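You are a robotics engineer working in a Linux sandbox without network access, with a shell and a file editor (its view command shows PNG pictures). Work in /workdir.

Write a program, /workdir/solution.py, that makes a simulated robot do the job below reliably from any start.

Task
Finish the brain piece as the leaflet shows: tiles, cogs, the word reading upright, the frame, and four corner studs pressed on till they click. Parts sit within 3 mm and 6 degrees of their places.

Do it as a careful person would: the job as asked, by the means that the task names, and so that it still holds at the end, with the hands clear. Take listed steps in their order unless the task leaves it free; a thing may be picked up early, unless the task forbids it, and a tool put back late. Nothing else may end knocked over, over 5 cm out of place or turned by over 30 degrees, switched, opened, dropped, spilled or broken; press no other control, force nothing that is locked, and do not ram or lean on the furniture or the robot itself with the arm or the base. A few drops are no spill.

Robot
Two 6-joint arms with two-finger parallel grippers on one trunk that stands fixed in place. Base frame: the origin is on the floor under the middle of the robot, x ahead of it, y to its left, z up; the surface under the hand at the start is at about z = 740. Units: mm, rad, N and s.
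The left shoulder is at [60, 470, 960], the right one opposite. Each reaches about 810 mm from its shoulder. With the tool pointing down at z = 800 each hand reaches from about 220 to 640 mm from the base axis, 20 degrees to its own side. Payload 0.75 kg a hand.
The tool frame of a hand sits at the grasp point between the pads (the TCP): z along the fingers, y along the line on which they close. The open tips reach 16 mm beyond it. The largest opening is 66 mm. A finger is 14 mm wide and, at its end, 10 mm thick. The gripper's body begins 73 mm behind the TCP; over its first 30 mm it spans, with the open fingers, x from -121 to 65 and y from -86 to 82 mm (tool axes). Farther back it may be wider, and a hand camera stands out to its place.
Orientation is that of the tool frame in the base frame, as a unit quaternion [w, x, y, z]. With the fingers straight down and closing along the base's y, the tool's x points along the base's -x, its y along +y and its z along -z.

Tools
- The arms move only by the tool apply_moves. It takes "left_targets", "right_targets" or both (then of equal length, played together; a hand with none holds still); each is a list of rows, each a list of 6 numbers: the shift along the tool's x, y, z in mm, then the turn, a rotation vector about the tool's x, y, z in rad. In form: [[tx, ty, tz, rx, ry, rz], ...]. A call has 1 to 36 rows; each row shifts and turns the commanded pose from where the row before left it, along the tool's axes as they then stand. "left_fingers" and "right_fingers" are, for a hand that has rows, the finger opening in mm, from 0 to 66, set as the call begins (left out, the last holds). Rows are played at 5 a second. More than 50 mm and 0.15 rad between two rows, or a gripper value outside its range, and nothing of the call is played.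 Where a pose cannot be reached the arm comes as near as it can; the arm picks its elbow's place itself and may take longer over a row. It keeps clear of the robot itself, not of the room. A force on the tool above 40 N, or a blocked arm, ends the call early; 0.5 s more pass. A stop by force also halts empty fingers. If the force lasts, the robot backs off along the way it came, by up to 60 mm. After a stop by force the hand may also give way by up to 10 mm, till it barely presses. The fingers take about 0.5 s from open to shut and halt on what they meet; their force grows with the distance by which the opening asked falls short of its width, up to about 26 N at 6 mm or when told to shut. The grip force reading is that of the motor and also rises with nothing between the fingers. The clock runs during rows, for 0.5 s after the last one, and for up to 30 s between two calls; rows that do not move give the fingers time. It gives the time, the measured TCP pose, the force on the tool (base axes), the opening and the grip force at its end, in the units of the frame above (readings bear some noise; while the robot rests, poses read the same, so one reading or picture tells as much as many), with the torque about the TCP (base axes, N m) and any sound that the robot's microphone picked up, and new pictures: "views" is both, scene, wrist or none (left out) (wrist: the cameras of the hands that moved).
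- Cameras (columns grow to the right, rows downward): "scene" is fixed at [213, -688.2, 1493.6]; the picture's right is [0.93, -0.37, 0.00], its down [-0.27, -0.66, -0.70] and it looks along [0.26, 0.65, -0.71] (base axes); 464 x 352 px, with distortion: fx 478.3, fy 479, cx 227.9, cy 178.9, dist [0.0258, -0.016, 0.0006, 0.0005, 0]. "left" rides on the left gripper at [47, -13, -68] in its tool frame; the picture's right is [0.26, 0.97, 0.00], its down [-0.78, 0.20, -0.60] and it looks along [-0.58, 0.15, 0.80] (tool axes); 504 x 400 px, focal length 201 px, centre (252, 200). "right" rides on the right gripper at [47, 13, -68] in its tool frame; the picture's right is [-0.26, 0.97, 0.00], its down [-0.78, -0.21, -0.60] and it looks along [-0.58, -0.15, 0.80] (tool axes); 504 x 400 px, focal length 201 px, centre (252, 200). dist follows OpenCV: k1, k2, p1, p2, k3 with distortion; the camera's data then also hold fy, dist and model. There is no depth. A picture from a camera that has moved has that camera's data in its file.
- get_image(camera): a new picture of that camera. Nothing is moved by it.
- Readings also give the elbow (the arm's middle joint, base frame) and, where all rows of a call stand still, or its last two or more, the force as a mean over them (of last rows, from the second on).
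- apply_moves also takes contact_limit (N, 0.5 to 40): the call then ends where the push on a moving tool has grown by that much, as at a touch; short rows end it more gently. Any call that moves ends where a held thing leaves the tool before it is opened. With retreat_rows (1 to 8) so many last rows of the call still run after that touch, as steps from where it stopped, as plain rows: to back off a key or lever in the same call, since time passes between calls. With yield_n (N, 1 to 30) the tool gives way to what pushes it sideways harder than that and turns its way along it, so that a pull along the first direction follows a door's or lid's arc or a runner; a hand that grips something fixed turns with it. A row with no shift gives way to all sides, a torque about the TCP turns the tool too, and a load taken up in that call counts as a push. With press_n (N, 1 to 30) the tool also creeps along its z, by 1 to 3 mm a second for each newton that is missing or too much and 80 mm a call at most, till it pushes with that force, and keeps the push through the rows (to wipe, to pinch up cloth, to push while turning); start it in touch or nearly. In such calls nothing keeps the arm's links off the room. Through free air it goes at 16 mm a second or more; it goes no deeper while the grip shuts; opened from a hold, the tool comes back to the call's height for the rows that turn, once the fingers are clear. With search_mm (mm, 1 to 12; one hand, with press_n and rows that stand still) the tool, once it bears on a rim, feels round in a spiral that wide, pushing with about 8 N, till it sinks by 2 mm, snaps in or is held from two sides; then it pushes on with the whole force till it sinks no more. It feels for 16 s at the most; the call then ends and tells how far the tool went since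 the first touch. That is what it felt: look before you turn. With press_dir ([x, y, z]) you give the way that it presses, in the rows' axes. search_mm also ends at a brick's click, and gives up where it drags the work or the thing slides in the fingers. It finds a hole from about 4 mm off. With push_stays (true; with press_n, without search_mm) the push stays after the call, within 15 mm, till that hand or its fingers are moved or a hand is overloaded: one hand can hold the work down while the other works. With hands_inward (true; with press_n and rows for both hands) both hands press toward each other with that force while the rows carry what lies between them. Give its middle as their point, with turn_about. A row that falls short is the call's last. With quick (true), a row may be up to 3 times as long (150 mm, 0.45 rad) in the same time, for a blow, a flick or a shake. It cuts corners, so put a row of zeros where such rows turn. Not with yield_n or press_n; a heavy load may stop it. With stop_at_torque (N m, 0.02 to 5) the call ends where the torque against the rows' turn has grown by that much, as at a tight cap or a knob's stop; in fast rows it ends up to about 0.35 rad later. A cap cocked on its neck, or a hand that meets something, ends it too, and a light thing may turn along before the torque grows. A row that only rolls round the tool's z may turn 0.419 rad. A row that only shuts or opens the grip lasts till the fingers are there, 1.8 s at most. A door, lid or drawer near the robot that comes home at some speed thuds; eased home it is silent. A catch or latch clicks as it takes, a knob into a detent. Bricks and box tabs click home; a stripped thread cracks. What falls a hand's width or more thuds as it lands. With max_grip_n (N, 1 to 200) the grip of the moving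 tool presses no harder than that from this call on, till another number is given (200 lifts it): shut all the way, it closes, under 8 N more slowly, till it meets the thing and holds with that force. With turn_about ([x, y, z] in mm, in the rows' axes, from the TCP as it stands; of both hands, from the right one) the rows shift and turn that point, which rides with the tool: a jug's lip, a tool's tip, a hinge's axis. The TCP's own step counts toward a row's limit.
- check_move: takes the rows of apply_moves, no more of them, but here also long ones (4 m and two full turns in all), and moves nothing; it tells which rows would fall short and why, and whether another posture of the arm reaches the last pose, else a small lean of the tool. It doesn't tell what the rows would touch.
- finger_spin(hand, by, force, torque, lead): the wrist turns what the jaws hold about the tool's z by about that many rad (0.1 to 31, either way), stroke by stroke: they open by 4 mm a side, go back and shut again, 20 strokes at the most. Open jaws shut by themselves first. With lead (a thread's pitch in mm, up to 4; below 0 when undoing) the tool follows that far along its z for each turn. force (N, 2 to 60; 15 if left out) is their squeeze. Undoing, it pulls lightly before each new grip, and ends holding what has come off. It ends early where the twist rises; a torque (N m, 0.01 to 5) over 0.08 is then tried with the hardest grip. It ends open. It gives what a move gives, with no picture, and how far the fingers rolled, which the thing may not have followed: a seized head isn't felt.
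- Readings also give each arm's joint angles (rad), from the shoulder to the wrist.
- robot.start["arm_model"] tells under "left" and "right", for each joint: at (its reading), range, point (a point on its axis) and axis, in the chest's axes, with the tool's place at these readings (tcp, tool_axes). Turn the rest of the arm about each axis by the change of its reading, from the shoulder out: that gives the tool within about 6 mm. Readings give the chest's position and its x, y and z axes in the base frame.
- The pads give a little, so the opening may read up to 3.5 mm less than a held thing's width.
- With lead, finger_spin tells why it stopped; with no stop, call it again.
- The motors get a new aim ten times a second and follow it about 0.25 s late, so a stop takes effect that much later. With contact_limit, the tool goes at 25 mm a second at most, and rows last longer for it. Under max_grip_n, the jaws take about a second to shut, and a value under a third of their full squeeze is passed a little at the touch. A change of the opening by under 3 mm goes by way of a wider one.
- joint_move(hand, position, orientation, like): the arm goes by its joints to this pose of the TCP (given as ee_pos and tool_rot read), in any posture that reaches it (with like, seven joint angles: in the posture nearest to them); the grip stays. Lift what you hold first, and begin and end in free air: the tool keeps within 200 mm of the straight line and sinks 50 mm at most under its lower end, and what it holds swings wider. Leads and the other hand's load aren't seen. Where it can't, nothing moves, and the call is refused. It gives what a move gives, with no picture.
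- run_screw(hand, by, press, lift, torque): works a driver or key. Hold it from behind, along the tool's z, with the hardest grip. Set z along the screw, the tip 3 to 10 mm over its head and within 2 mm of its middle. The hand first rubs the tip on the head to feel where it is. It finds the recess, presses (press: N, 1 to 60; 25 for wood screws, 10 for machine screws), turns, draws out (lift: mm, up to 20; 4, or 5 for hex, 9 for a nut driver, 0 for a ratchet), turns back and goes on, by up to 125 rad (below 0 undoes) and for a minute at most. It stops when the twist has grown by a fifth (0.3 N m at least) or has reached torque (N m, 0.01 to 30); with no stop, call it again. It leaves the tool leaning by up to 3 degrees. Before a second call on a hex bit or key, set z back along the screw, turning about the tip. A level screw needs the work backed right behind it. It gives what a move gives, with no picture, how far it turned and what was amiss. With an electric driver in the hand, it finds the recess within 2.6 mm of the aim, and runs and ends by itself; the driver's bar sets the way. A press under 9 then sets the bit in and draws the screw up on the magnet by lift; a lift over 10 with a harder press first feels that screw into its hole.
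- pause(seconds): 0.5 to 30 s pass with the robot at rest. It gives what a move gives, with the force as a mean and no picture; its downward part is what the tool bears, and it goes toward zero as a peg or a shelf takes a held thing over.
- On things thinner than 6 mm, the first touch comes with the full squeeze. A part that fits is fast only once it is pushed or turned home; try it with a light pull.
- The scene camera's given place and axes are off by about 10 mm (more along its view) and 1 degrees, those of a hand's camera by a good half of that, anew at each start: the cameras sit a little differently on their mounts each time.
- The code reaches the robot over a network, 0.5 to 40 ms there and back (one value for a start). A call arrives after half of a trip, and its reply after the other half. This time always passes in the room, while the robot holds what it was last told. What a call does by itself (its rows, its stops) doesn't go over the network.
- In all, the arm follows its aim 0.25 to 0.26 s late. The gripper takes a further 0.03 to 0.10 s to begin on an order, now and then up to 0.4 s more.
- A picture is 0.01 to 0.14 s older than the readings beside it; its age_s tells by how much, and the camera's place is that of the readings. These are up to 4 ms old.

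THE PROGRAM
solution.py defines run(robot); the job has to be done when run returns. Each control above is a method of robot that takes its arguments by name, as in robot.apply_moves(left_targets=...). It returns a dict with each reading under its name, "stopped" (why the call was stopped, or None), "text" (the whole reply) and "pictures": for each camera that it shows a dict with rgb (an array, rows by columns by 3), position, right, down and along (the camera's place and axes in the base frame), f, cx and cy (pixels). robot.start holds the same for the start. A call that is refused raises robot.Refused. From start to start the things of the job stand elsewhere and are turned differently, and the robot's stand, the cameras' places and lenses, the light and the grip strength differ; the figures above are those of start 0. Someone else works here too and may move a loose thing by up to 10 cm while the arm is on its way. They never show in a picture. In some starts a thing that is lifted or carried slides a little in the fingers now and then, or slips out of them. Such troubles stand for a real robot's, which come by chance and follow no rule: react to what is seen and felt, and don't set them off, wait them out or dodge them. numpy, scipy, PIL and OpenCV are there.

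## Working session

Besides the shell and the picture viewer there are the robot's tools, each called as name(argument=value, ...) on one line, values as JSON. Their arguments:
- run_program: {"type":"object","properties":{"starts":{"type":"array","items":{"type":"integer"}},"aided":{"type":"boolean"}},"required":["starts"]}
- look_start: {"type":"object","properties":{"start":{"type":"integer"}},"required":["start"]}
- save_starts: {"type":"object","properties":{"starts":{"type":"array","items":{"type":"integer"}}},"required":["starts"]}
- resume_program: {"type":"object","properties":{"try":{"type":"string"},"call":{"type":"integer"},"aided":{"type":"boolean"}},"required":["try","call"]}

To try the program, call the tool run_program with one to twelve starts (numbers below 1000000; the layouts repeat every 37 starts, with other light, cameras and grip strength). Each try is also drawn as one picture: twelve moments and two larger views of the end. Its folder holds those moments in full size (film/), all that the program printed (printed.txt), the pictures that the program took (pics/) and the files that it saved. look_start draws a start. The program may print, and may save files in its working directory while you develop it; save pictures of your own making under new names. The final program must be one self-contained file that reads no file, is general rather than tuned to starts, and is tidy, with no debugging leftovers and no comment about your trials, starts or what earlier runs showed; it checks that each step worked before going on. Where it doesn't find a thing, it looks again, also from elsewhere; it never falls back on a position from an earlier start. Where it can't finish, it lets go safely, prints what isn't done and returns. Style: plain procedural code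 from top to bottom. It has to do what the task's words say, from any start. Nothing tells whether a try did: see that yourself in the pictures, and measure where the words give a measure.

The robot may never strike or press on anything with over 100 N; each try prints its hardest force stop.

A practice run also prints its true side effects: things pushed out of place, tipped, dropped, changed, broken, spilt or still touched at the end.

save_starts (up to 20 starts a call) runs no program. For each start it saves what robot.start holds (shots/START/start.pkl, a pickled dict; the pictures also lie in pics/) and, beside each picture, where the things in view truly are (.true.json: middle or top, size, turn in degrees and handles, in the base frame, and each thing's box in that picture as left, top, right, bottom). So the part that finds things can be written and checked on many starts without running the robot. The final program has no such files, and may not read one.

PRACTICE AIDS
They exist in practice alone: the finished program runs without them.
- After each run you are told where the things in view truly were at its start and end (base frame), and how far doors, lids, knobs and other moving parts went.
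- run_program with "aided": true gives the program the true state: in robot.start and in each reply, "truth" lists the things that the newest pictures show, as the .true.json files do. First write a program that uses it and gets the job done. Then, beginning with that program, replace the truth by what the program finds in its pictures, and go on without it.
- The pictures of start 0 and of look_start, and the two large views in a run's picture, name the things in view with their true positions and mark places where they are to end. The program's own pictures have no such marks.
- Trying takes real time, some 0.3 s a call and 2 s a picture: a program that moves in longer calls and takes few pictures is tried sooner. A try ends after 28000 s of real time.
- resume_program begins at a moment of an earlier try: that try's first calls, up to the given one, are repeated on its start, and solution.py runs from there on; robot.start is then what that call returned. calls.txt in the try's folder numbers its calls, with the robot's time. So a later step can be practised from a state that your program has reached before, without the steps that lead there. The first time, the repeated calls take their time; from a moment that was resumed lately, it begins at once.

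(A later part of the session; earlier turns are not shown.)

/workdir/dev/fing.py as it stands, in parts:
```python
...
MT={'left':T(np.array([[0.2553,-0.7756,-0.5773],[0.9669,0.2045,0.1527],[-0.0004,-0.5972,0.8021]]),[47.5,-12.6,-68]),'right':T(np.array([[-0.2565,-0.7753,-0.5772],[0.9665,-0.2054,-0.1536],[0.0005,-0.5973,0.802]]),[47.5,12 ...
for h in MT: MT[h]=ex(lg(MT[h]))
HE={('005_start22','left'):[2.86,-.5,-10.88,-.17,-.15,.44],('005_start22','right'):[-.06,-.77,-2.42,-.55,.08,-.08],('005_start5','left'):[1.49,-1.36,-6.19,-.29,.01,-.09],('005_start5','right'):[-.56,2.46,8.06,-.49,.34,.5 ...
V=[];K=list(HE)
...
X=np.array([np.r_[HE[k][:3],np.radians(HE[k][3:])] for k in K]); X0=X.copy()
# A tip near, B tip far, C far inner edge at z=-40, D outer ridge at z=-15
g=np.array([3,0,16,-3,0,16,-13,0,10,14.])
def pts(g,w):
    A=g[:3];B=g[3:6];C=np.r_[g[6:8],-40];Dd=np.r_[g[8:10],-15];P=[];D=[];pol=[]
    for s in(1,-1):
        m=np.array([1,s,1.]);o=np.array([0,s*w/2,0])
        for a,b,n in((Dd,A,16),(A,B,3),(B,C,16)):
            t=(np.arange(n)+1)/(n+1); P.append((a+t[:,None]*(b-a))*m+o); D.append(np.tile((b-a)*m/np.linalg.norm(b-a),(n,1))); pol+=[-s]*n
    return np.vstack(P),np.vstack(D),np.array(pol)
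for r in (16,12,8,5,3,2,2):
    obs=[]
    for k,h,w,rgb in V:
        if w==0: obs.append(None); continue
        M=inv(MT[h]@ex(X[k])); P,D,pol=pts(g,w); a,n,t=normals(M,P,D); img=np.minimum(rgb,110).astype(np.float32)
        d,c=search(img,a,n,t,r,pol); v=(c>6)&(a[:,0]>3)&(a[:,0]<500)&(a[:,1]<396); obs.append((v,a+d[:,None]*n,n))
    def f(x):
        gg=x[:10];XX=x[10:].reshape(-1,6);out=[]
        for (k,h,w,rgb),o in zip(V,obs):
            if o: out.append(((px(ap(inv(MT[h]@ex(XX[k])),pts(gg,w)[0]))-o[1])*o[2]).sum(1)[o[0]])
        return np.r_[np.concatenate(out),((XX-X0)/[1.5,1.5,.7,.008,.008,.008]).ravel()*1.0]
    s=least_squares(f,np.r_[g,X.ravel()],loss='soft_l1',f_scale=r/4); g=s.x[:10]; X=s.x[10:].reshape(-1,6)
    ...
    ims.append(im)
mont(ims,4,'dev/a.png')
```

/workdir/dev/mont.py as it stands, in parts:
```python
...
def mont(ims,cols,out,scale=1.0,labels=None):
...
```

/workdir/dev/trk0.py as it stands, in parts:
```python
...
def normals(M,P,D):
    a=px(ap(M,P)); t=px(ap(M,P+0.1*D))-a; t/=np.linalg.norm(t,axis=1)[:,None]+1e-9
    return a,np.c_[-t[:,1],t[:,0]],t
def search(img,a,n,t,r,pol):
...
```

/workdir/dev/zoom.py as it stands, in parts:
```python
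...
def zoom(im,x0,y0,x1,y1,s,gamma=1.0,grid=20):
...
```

View /workdir/dev/a.png

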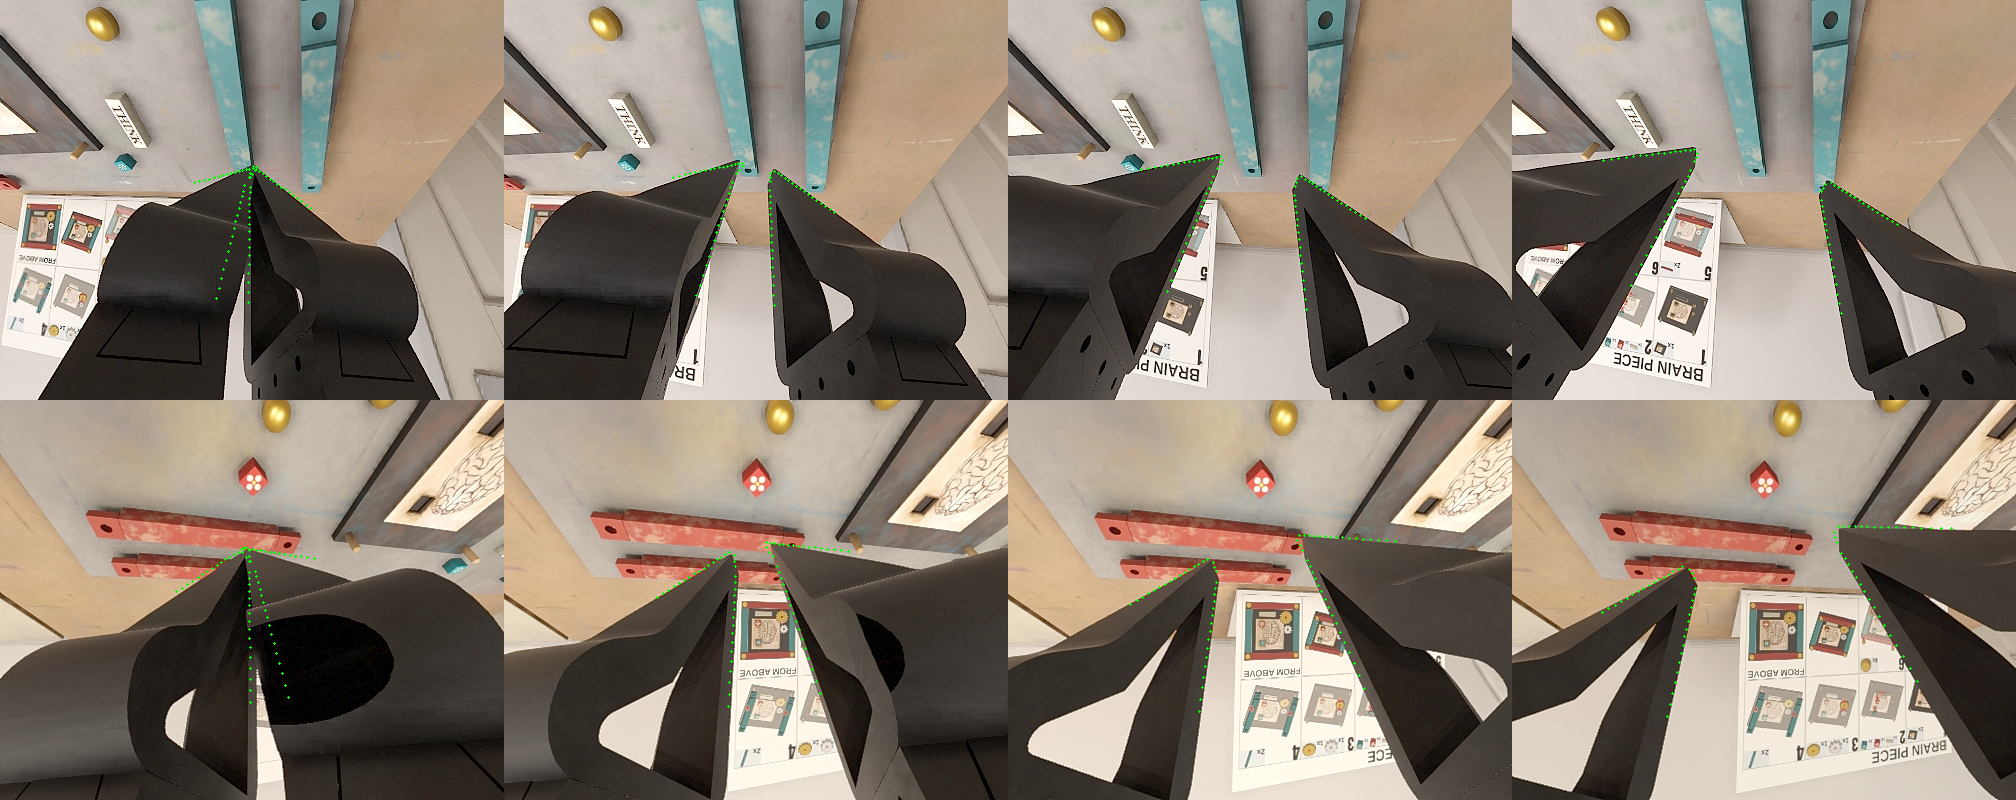

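```bash
cd /workdir && cat > dev/an4.py <<'E'
import pickle,sys,numpy as np,cv2
sys.path.insert(0,'dev'); from zoom import zoom; from mont import mont
L=pickle.load(open('runs/005_start5/log.pkl','rb')); ims=[]
for k,a,r in L:
    if a.get('tag')=='finger' and a[a['h']+'_fingers'] in (17,66): ims.append(zoom(cv2.cvtColor(r['pictures'][a['h']]['rgb'],cv2.COLOR_RGB2BGR),140,110,380,240,4,0.5))
mont(ims,2,'dev/a.png')
E
python3 dev/an4.py
```

```text
(no output)
```

View /workdir/dev/a.png

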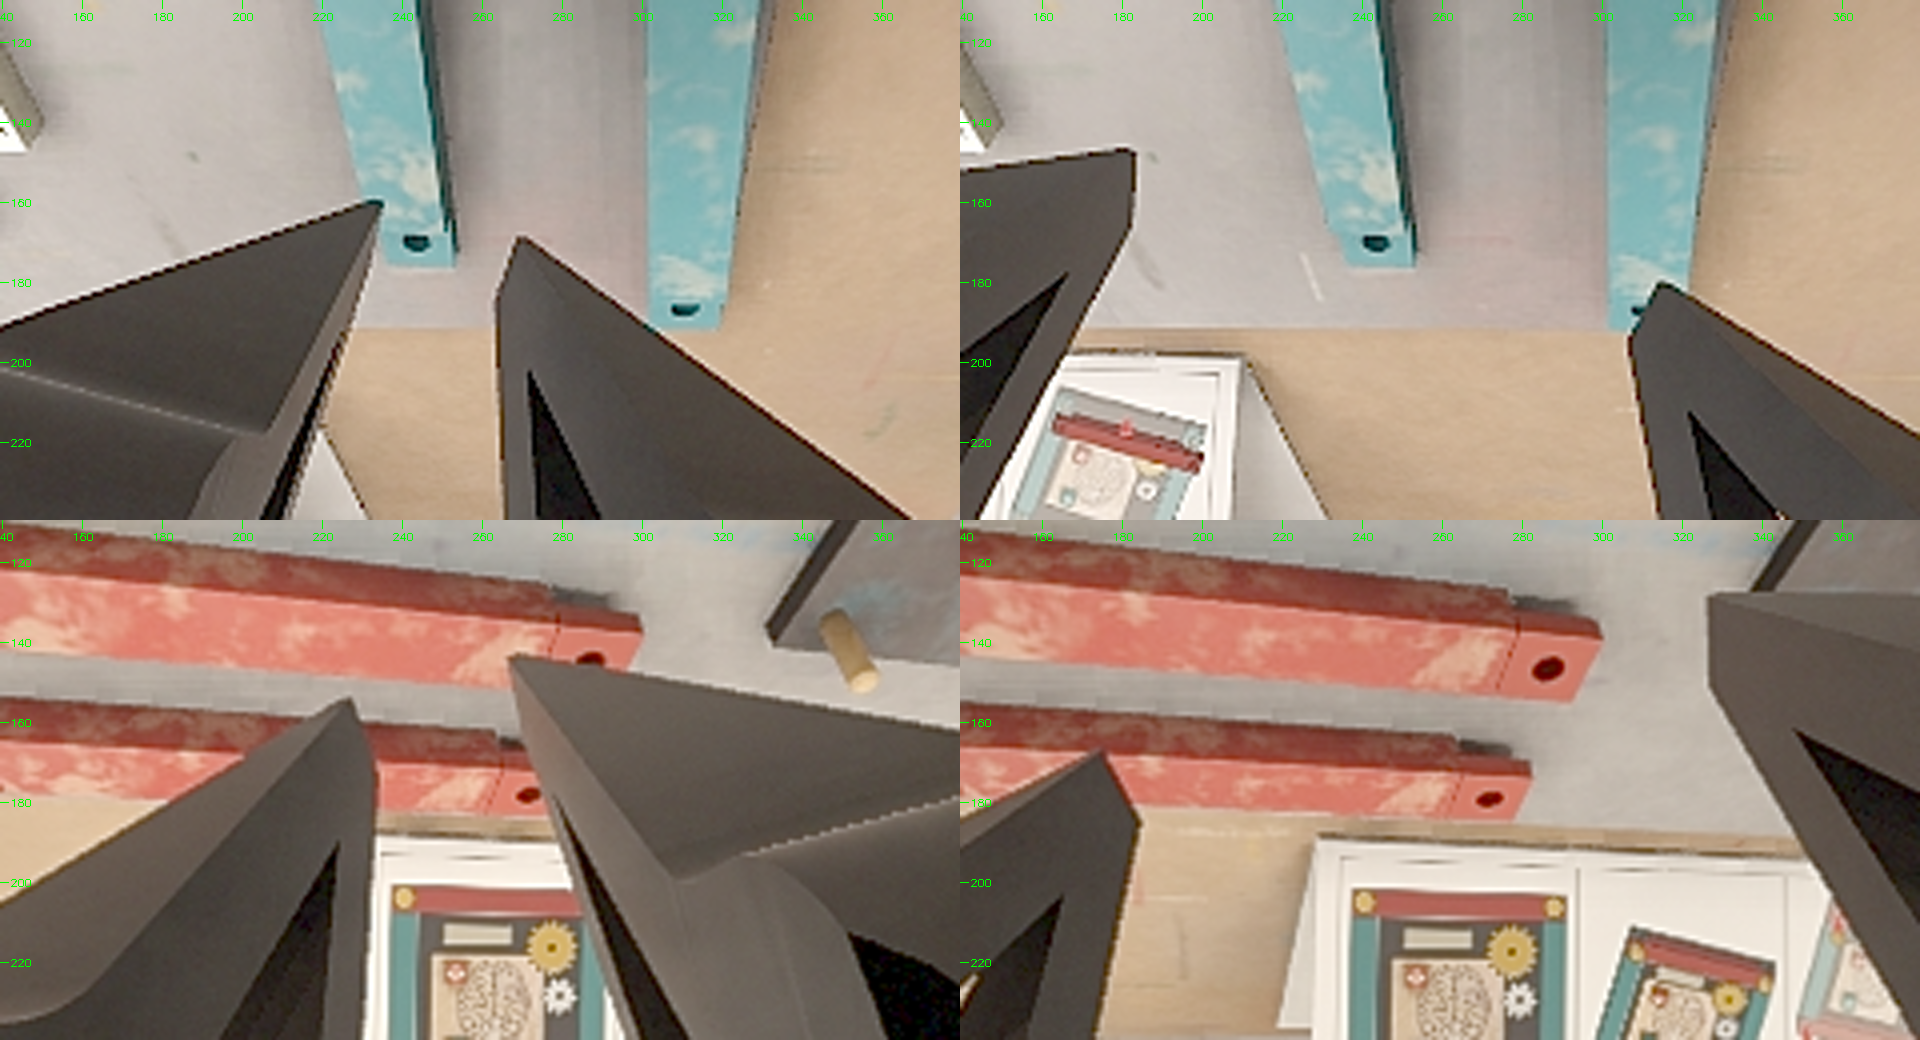

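```bash
cd /workdir && python3 - <<'E'
s=open('dev/fing.py').read()
s=s.replace("g=np.array([3,0,16,-3,0,16,-13,0,10,14.])","g=np.array([5,0,16,-5,0,16,-20,5,12,22.]); g0=g.copy()")
s=s.replace("if w==0: obs.append(None)","if w<(30 if r>3 else 10): obs.append(None)")
s=s.replace("np.minimum(rgb,110)","np.minimum(rgb,140)")
s=s.replace(".ravel()*1.0]",".ravel()*1.0,(gg-g0)[:6]*(r/4)]").replace("(16,12,8,5,3,2,2)","(16,12,12,8,8,5,5,3,2,2,2)")
s=s.replace("    for h in MT:\n        ms=","    for h in []:\n        ms=")
open('dev/fing.py','w').write(s)
E
python3 dev/fing.py
```

```text
16 [  5.8   -0.62  15.9   -5.51   0.91  16.36 -21.26   5.23  11.87  17.48] 1.4543283718517976 722
12 [  7.02  -1.12  15.4   -5.47   1.3   16.57 -21.28   5.28  12.89  16.45] 1.3160866571940217 738
12 [  6.06  -0.04  15.79  -5.34   1.16  16.46 -21.8    5.46  12.32  16.86] 1.339980442107001 747
8 [  6.74  -0.44  15.47  -4.87   0.94  16.41 -21.68   5.65  12.4   16.65] 0.9347256940120431 738
8 [  6.61  -0.26  15.39  -4.68   0.81  16.26 -22.04   5.79  12.6   16.14] 0.9388148132858842 736
5 [  7.46  -0.51  14.98  -3.35   0.52  16.11 -21.92   6.02  12.95  16.38] 0.5782998732601738 714
5 [  7.45  -0.27  15.22  -3.28   0.51  16.07 -22.03   6.13  13.36  15.51] 0.5715549189577049 713
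3 [  8.04  -0.41  15.58  -2.41   0.68  16.59 -21.68   6.21  13.76  15.6 ] 0.4288784108532365 989
2 [  7.47   0.02  16.93  -1.98   0.69  17.6  -22.06   6.27  13.51  16.1 ] 0.26154899666551235 926
2 [  7.27   0.22  17.48  -1.85   0.75  17.6  -22.1    6.27  13.51  16.04] 0.22507953690262958 903
2 [  7.14   0.68  17.37  -1.54   0.76  17.8  -21.94   6.2   13.57  15.79] 0.20098097122536912 919
[[-1.73  0.2   0.11  0.09  0.92 -0.5 ]
 [ 0.33 -0.75  2.13  0.17  0.04  0.44]
 [-0.51  0.7  -0.22 -0.11  0.32 -0.4 ]
 [ 0.03  2.5  -2.91 -0.31  0.35 -0.23]
 [ 0.18  0.97 -0.91 -0.49 -0.18  0.08]
 [ 0.13 -0.43  1.71  0.24  0.05  0.53]]
```

```bash
cd /workdir && cat >> dev/fing.py <<'E'
def fitline(Q):
    best=(0,)
    for i in range(len(Q)):
        for j in range(i+2,len(Q)):
            d=Q[j]-Q[i]; n=np.array([-d[1],d[0]])/np.linalg.norm(d); k=abs((Q-Q[i])@n)<0.5
            if k.sum()>best[0]: best=(k.sum(),k)
    Q=Q[best[1]]; c=Q.mean(0); n=np.linalg.svd(Q-c)[2][1]; return np.r_[n,-n@c],best[0],Q
LN=[]
for k,h,w,rgb in V:
    if w<30: continue
    M=inv(MT[h]@ex(X[k])); P,D,pol=pts(g,w); a,n,t=normals(M,P,D); img=np.minimum(rgb,140).astype(np.float32)
    d,c=search(img,a,n,t,5,pol); Q=a+d[:,None]*n
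    for f in range(2):
        q=Q[f*35:f*35+35]; l1,n1,Q1=fitline(q[:16]); l3,n3,Q3=fitline(q[19:]); x=np.cross(l1,l3)
        LN.append((k,h,w,1-2*f,Q1,Q3,q[16:19]))
        print(K[k],w,f,n1,n3,x[:2]/x[2],'res',np.median(d[f*35:f*35+16]).round(2),d[f*35+16:f*35+19],np.median(d[f*35+19:f*35+35]).round(2))
pickle.dump((LN,X0,K,MT),open('dev/lines.pkl','wb'))
E
python3 dev/fing.py | tail -24
```

```text
('005_start5', 'left') 40 0 14 14 [283.09 169.42] res -0.1 [-0.71 -0.6  -0.95] 0.31
('005_start5', 'left') 40 1 16 14 [215.35 153.49] res -0.05 [-2.61  0.46  0.67] -0.3
('005_start5', 'left') 66 0 15 13 [304.14 174.34] res 0.11 [-1.02 -1.23  1.44] -0.03
('005_start5', 'left') 66 1 16 16 [191.16 146.79] res -0.3 [0.93 0.62 1.19] -0.28
('005_start5', 'right') 40 0 8 14 [286.96 133.48] res 0.11 [1.7  4.25 1.69] 0.05
('005_start5', 'right') 40 1 10 11 [212.57 151.79] res 0.02 [-1.19 -1.31 -0.94] -0.38
('005_start5', 'right') 66 0 11 13 [313.95 126.06] res 0.21 [ 0.42  0.54 -0.2 ] -0.08
('005_start5', 'right') 66 1 13 9 [188.72 157.99] res -0.22 [-0.07  0.34  0.34] 0.16
('005_start9', 'left') 40 0 8 15 [296.39 165.44] res -3.2 [-0.05 -4.27 -4.25] -0.08
('005_start9', 'left') 40 1 7 13 [223.33 147.24] res 0.85 [3.19 1.05 0.76] -0.31
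('005_start9', 'left') 66 0 13 15 [318.89 170.64] res -1.28 [-1.08 -5.25 -1.31] -0.07
('005_start9', 'left') 66 1 8 16 [197.53 140.15] res 0.34 [ 2.56 -1.58 -1.95] -0.28
('005_start9', 'right') 40 0 14 11 [279.11 157.57] res 0.21 [1.1  1.13 1.58] -0.32
('005_start9', 'right') 40 1 12 16 [207.83 173.61] res 0.03 [0.15 0.14 0.18] 0.17
('005_start9', 'right') 66 0 15 13 [304.31 150.25] res 0.03 [2.63 2.99 2.15] 0.26
('005_start9', 'right') 66 1 14 16 [186.49 178.34] res 0.05 [0.1  0.22 0.36] 0.01
('005_start22', 'left') 40 0 14 9 [280.46 171.22] res -0.12 [-1.17  1.97  1.93] -0.07
('005_start22', 'left') 40 1 13 10 [214.82 155.98] res -0.06 [-0.28  0.02 -3.34] -0.01
('005_start22', 'left') 66 0 14 15 [300.91 175.72] res -0.08 [1.68 1.69 1.56] -0.3
('005_start22', 'left') 66 1 14 15 [191.66 149.49] res -0.19 [0.45 0.23 0.14] -0.29
('005_start22', 'right') 40 0 9 7 [287.17 152.74] res 0.34 [-1.26 -1.09 -1.11] -0.16
('005_start22', 'right') 40 1 15 16 [214.47 169.22] res 0.12 [0.26 0.3  0.54] 0.01
('005_start22', 'right') 66 0 15 15 [312.3  145.35] res 0.11 [-1.53  2.56  2.71] 0.11
('005_start22', 'right') 66 1 13 16 [192.28 174.44] res 0.05 [0.37 0.43 0.66] 0.07
```

```bash
cd /workdir && python3 - <<'E'
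s=open('dev/fing.py').read()
s=s[:s.index('def fitline')]
s=s.replace("""    for k,a,r in L:
        if a.get('tag')=='finger': V.append((K.index((run,a['h'])),a['h'],a[a['h']+'_fingers'],r['pictures'][a['h']]['rgb']))""",
"""    for h in MT:
        st=np.sort([r['pictures'][h]['rgb'].mean(2) for k,a,r in L if a.get('tag')=='cal' and a['h']==h],0)[-3]
        V.append((K.index((run,h)),h,66,np.dstack([st]*3)))""")
s=s.replace("np.minimum(rgb,140)","rgb").replace("(gg-g0)[:6]*(r/4)","(gg-g0)*np.r_[[r/8,3,r/8]*2,[.1]*4]").replace("(A,B,3)","(A,B,8)").replace("(Dd,A,16)","(Dd,A,12)").replace("(B,C,16)","(B,C,15)")
s=s.replace("mont(ims,4,'dev/a.png')","""mont([i[100:330,60:440] for i in ims],3,'dev/a.png',1.6)
print(np.round(s.fun[:70*2],1).reshape(-1,35))""")
open('dev/fing2.py','w').write(s)
E
python3 dev/fing2.py
```

```text
16 [  7.47  -0.91  16.49  -6.06  -0.58  16.8  -25.26   5.94  11.27  21.82] 1.1001615637766022 455
12 [  7.85  -1.16  17.44  -5.69  -0.6   17.21 -23.32   5.1   14.56  11.9 ] 1.08917340907869 455
12 [  7.45  -1.15  17.77  -5.57  -0.61  17.01 -22.51   4.63  13.64  14.64] 1.0262191271299725 458
8 [  7.6   -0.75  19.69  -4.87  -0.29  18.15 -24.17   5.66  14.09  16.13] 0.7489333567056587 454
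8 [  7.18  -0.26  19.99  -4.27  -0.49  17.72 -24.01   5.47  13.59  17.18] 0.6631589701702147 448
5 [  8.48  -0.15  19.66  -3.88  -0.11  20.23 -23.01   5.41  14.22  17.05] 0.43862417349946103 438
5 [  8.62  -0.32  19.08  -4.04  -0.04  20.51 -22.85   5.34  14.69  15.83] 0.4141646237488063 435
3 [  8.89  -0.14  19.48  -3.43   0.01  21.14 -22.4    5.1   15.22  15.29] 0.3428252331002609 417
2 [  8.86  -0.1   19.63  -3.32   0.02  20.87 -22.67   5.31  15.28  15.63] 0.2683346157812762 408
2 [  8.89  -0.15  19.37  -3.33   0.06  20.23 -22.89   5.41  15.11  15.98] 0.22763505293932446 411
2 [  8.85  -0.06  19.37  -3.19   0.    19.84 -23.08   5.49  14.9   16.6 ] 0.21209007225634957 417
[[-0.7  -0.05 -0.16  0.04  0.24 -0.71]
 [-0.05 -0.51  0.74  0.14  0.29  0.49]
 [-0.12  0.25  0.41  0.05  0.1  -0.37]
 [-0.26  0.29 -0.12  0.05  0.32 -0.35]
 [-1.56  3.22 -3.87 -0.22  0.45 -0.78]
 [-0.   -0.37 -0.03 -0.05  0.13  0.42]]
[[-0.3 -0.2 -0.  -0.1 -0.2 -0.1  0.   0.2  0.1  0.2  0.2  0.2 -0.  -0.   0.1  0.3  0.4  0.4  0.3  0.4 -0.1 -2.2 -0.7  0.1  0.  -0.9  0.1  0.1  0.1 -0.1  0.3 -0.1 -0.2  0.1 -0.1]
 [-0.1 -0.   0.2  0.1 -0.1  0.1  0.1  0.3  0.1  0.1  0.4  0.   0.5 -0.8 -0.6 -0.4 -0.3  0.   0.2  0.  -0.1  0.1 -0.   0.   1.3  0.   0.   0.1 -0.1  0.1  0.  -0.1  0.1  0.2 -0. ]
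 [-0.1  0.2  0.3  0.4 -0.4 -0.2 -0.1 -0.1  0.1  0.3  0.3  0.4 -0.1 -0.2 -0.3 -0.4  0.3  0.1 -0.1  0.1  0.1  0.1  0.2  0.1  0.   0.2  0.1 -1.4  0.   0.1  0.1  0.2  0.1  0.3  0.4]
 [ 0.2  0.1  0.  -0.  -0.3 -0.3 -0.3  0.6  1.7 -0.6 -0.3 -0.1 -0.3  0.1  1.1 -0.4  2.1 -0.2 -0.6  0.4  2.3 -0.2 -0.3 -0.   0.  -0.3  0.1  0.1  0.1  0.1  0.2 -0.3  0.8  2.4  0.3]]
```

View /workdir/dev/a.png

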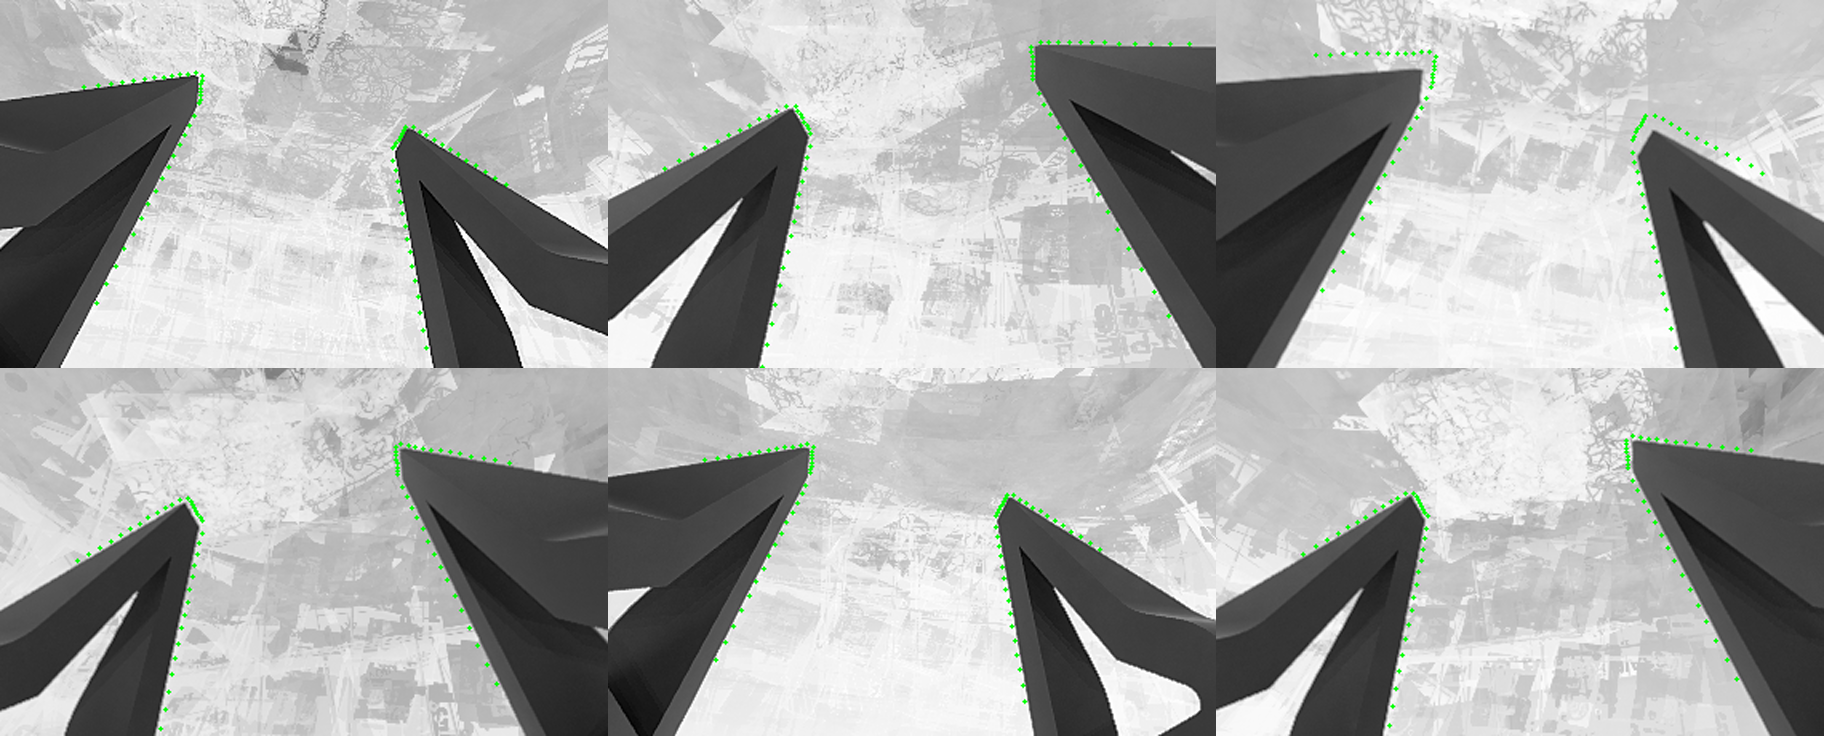

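```bash
cd /workdir && sed -i 's/pol+=\[-s\]\*n/pol+=[s]*n/' dev/fing2.py dev/fing.py && python3 dev/fing2.py | tail -13; python3 dev/fing.py | head -17 | tail -7
```

```text
2 [  8.54   0.15  16.52  -1.58  -0.1   15.97 -20.24   4.74  14.75  14.48] 0.07736140168644523 466
2 [  8.54   0.15  16.52  -1.58  -0.1   15.96 -20.22   4.73  14.76  14.45] 0.07680570354579075 466
2 [  8.55   0.15  16.51  -1.58  -0.1   15.97 -20.24   4.74  14.75  14.47] 0.07429414843762698 466
[[-0.49  0.35 -0.36  0.03  0.22 -0.75]
 [ 0.03 -0.39  0.99  0.06  0.03  0.39]
 [ 0.03  0.83 -0.28 -0.02  0.12 -0.4 ]
 [-0.25  0.78 -1.36 -0.15  0.23 -0.2 ]
 [ 0.15 -0.65  0.45  0.04  0.05 -0.33]
 [-0.09 -0.1   0.42  0.06 -0.03  0.51]]
[[-0.  -0.1  0.  -0.   0.   0.1  0.1  0.2  0.1  0.2  0.1  0.1 -0.1 -0.1 -0.1 -0.   0.1  0.1 -0.  -0.   0.   0.1  0.  -0.1 -0.1 -0.   0.1 -0.1 -0.1 -0.   0.  -0.1  0.1  0.2 -0.1]
 [ 0.1  0.1  0.2  0.  -0.2 -0.1  0.1  0.1 -0.   0.2 -0.1  0.3 -0.3 -0.1  0.   0.1  0.2  0.2  0.1 -0.2  0.   0.2  0.1  0.1  0.2  0.1 -0.   0.1 -0.  -0.   0.  -0.1  0.1 -0.1  0. ]
 [ 0.   0.1  0.2  0.3  0.  -0.3 -0.2 -0.1 -0.1 -0.   0.   0.1 -0.   0.1  0.1  0.1  0.1  0.  -0.1 -0.1 -0.1 -0.1 -0.1 -0.1 -0.1 -0.1 -0.1 -0.1 -0.   0.  -0.1 -0.   0.1  0.1 -0. ]
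 [ 0.3  0.2  0.1  0.3  0.2  0.2  0.1  0.  -0.  -0.  -0.1 -0.2 -0.1 -0.2 -0.   0.   0.  -0.1 -0.1  0.  -0.1 -0.1  0.2  0.1 -0.   0.2  0.1  0.1  0.1  0.1  0.2  0.1  0.2  0.1  0.1]]
2 [  7.71   0.51  17.83  -1.95   0.03  15.87 -22.12   5.76  14.03  15.82] 0.13997391417375582 1284
[[-1.03  0.27 -0.66 -0.14  0.45 -0.7 ]
 [ 0.38 -0.22  1.15  0.12 -0.12  0.3 ]
 [-0.49  0.84 -0.73 -0.2   0.34 -0.36]
 [ 0.14  1.19 -1.58 -0.15  0.07 -0.24]
 [-0.18 -0.46  0.69  0.08  0.18 -0.22]
 [ 0.47 -0.16  0.74 -0.   -0.3   0.33]]
```

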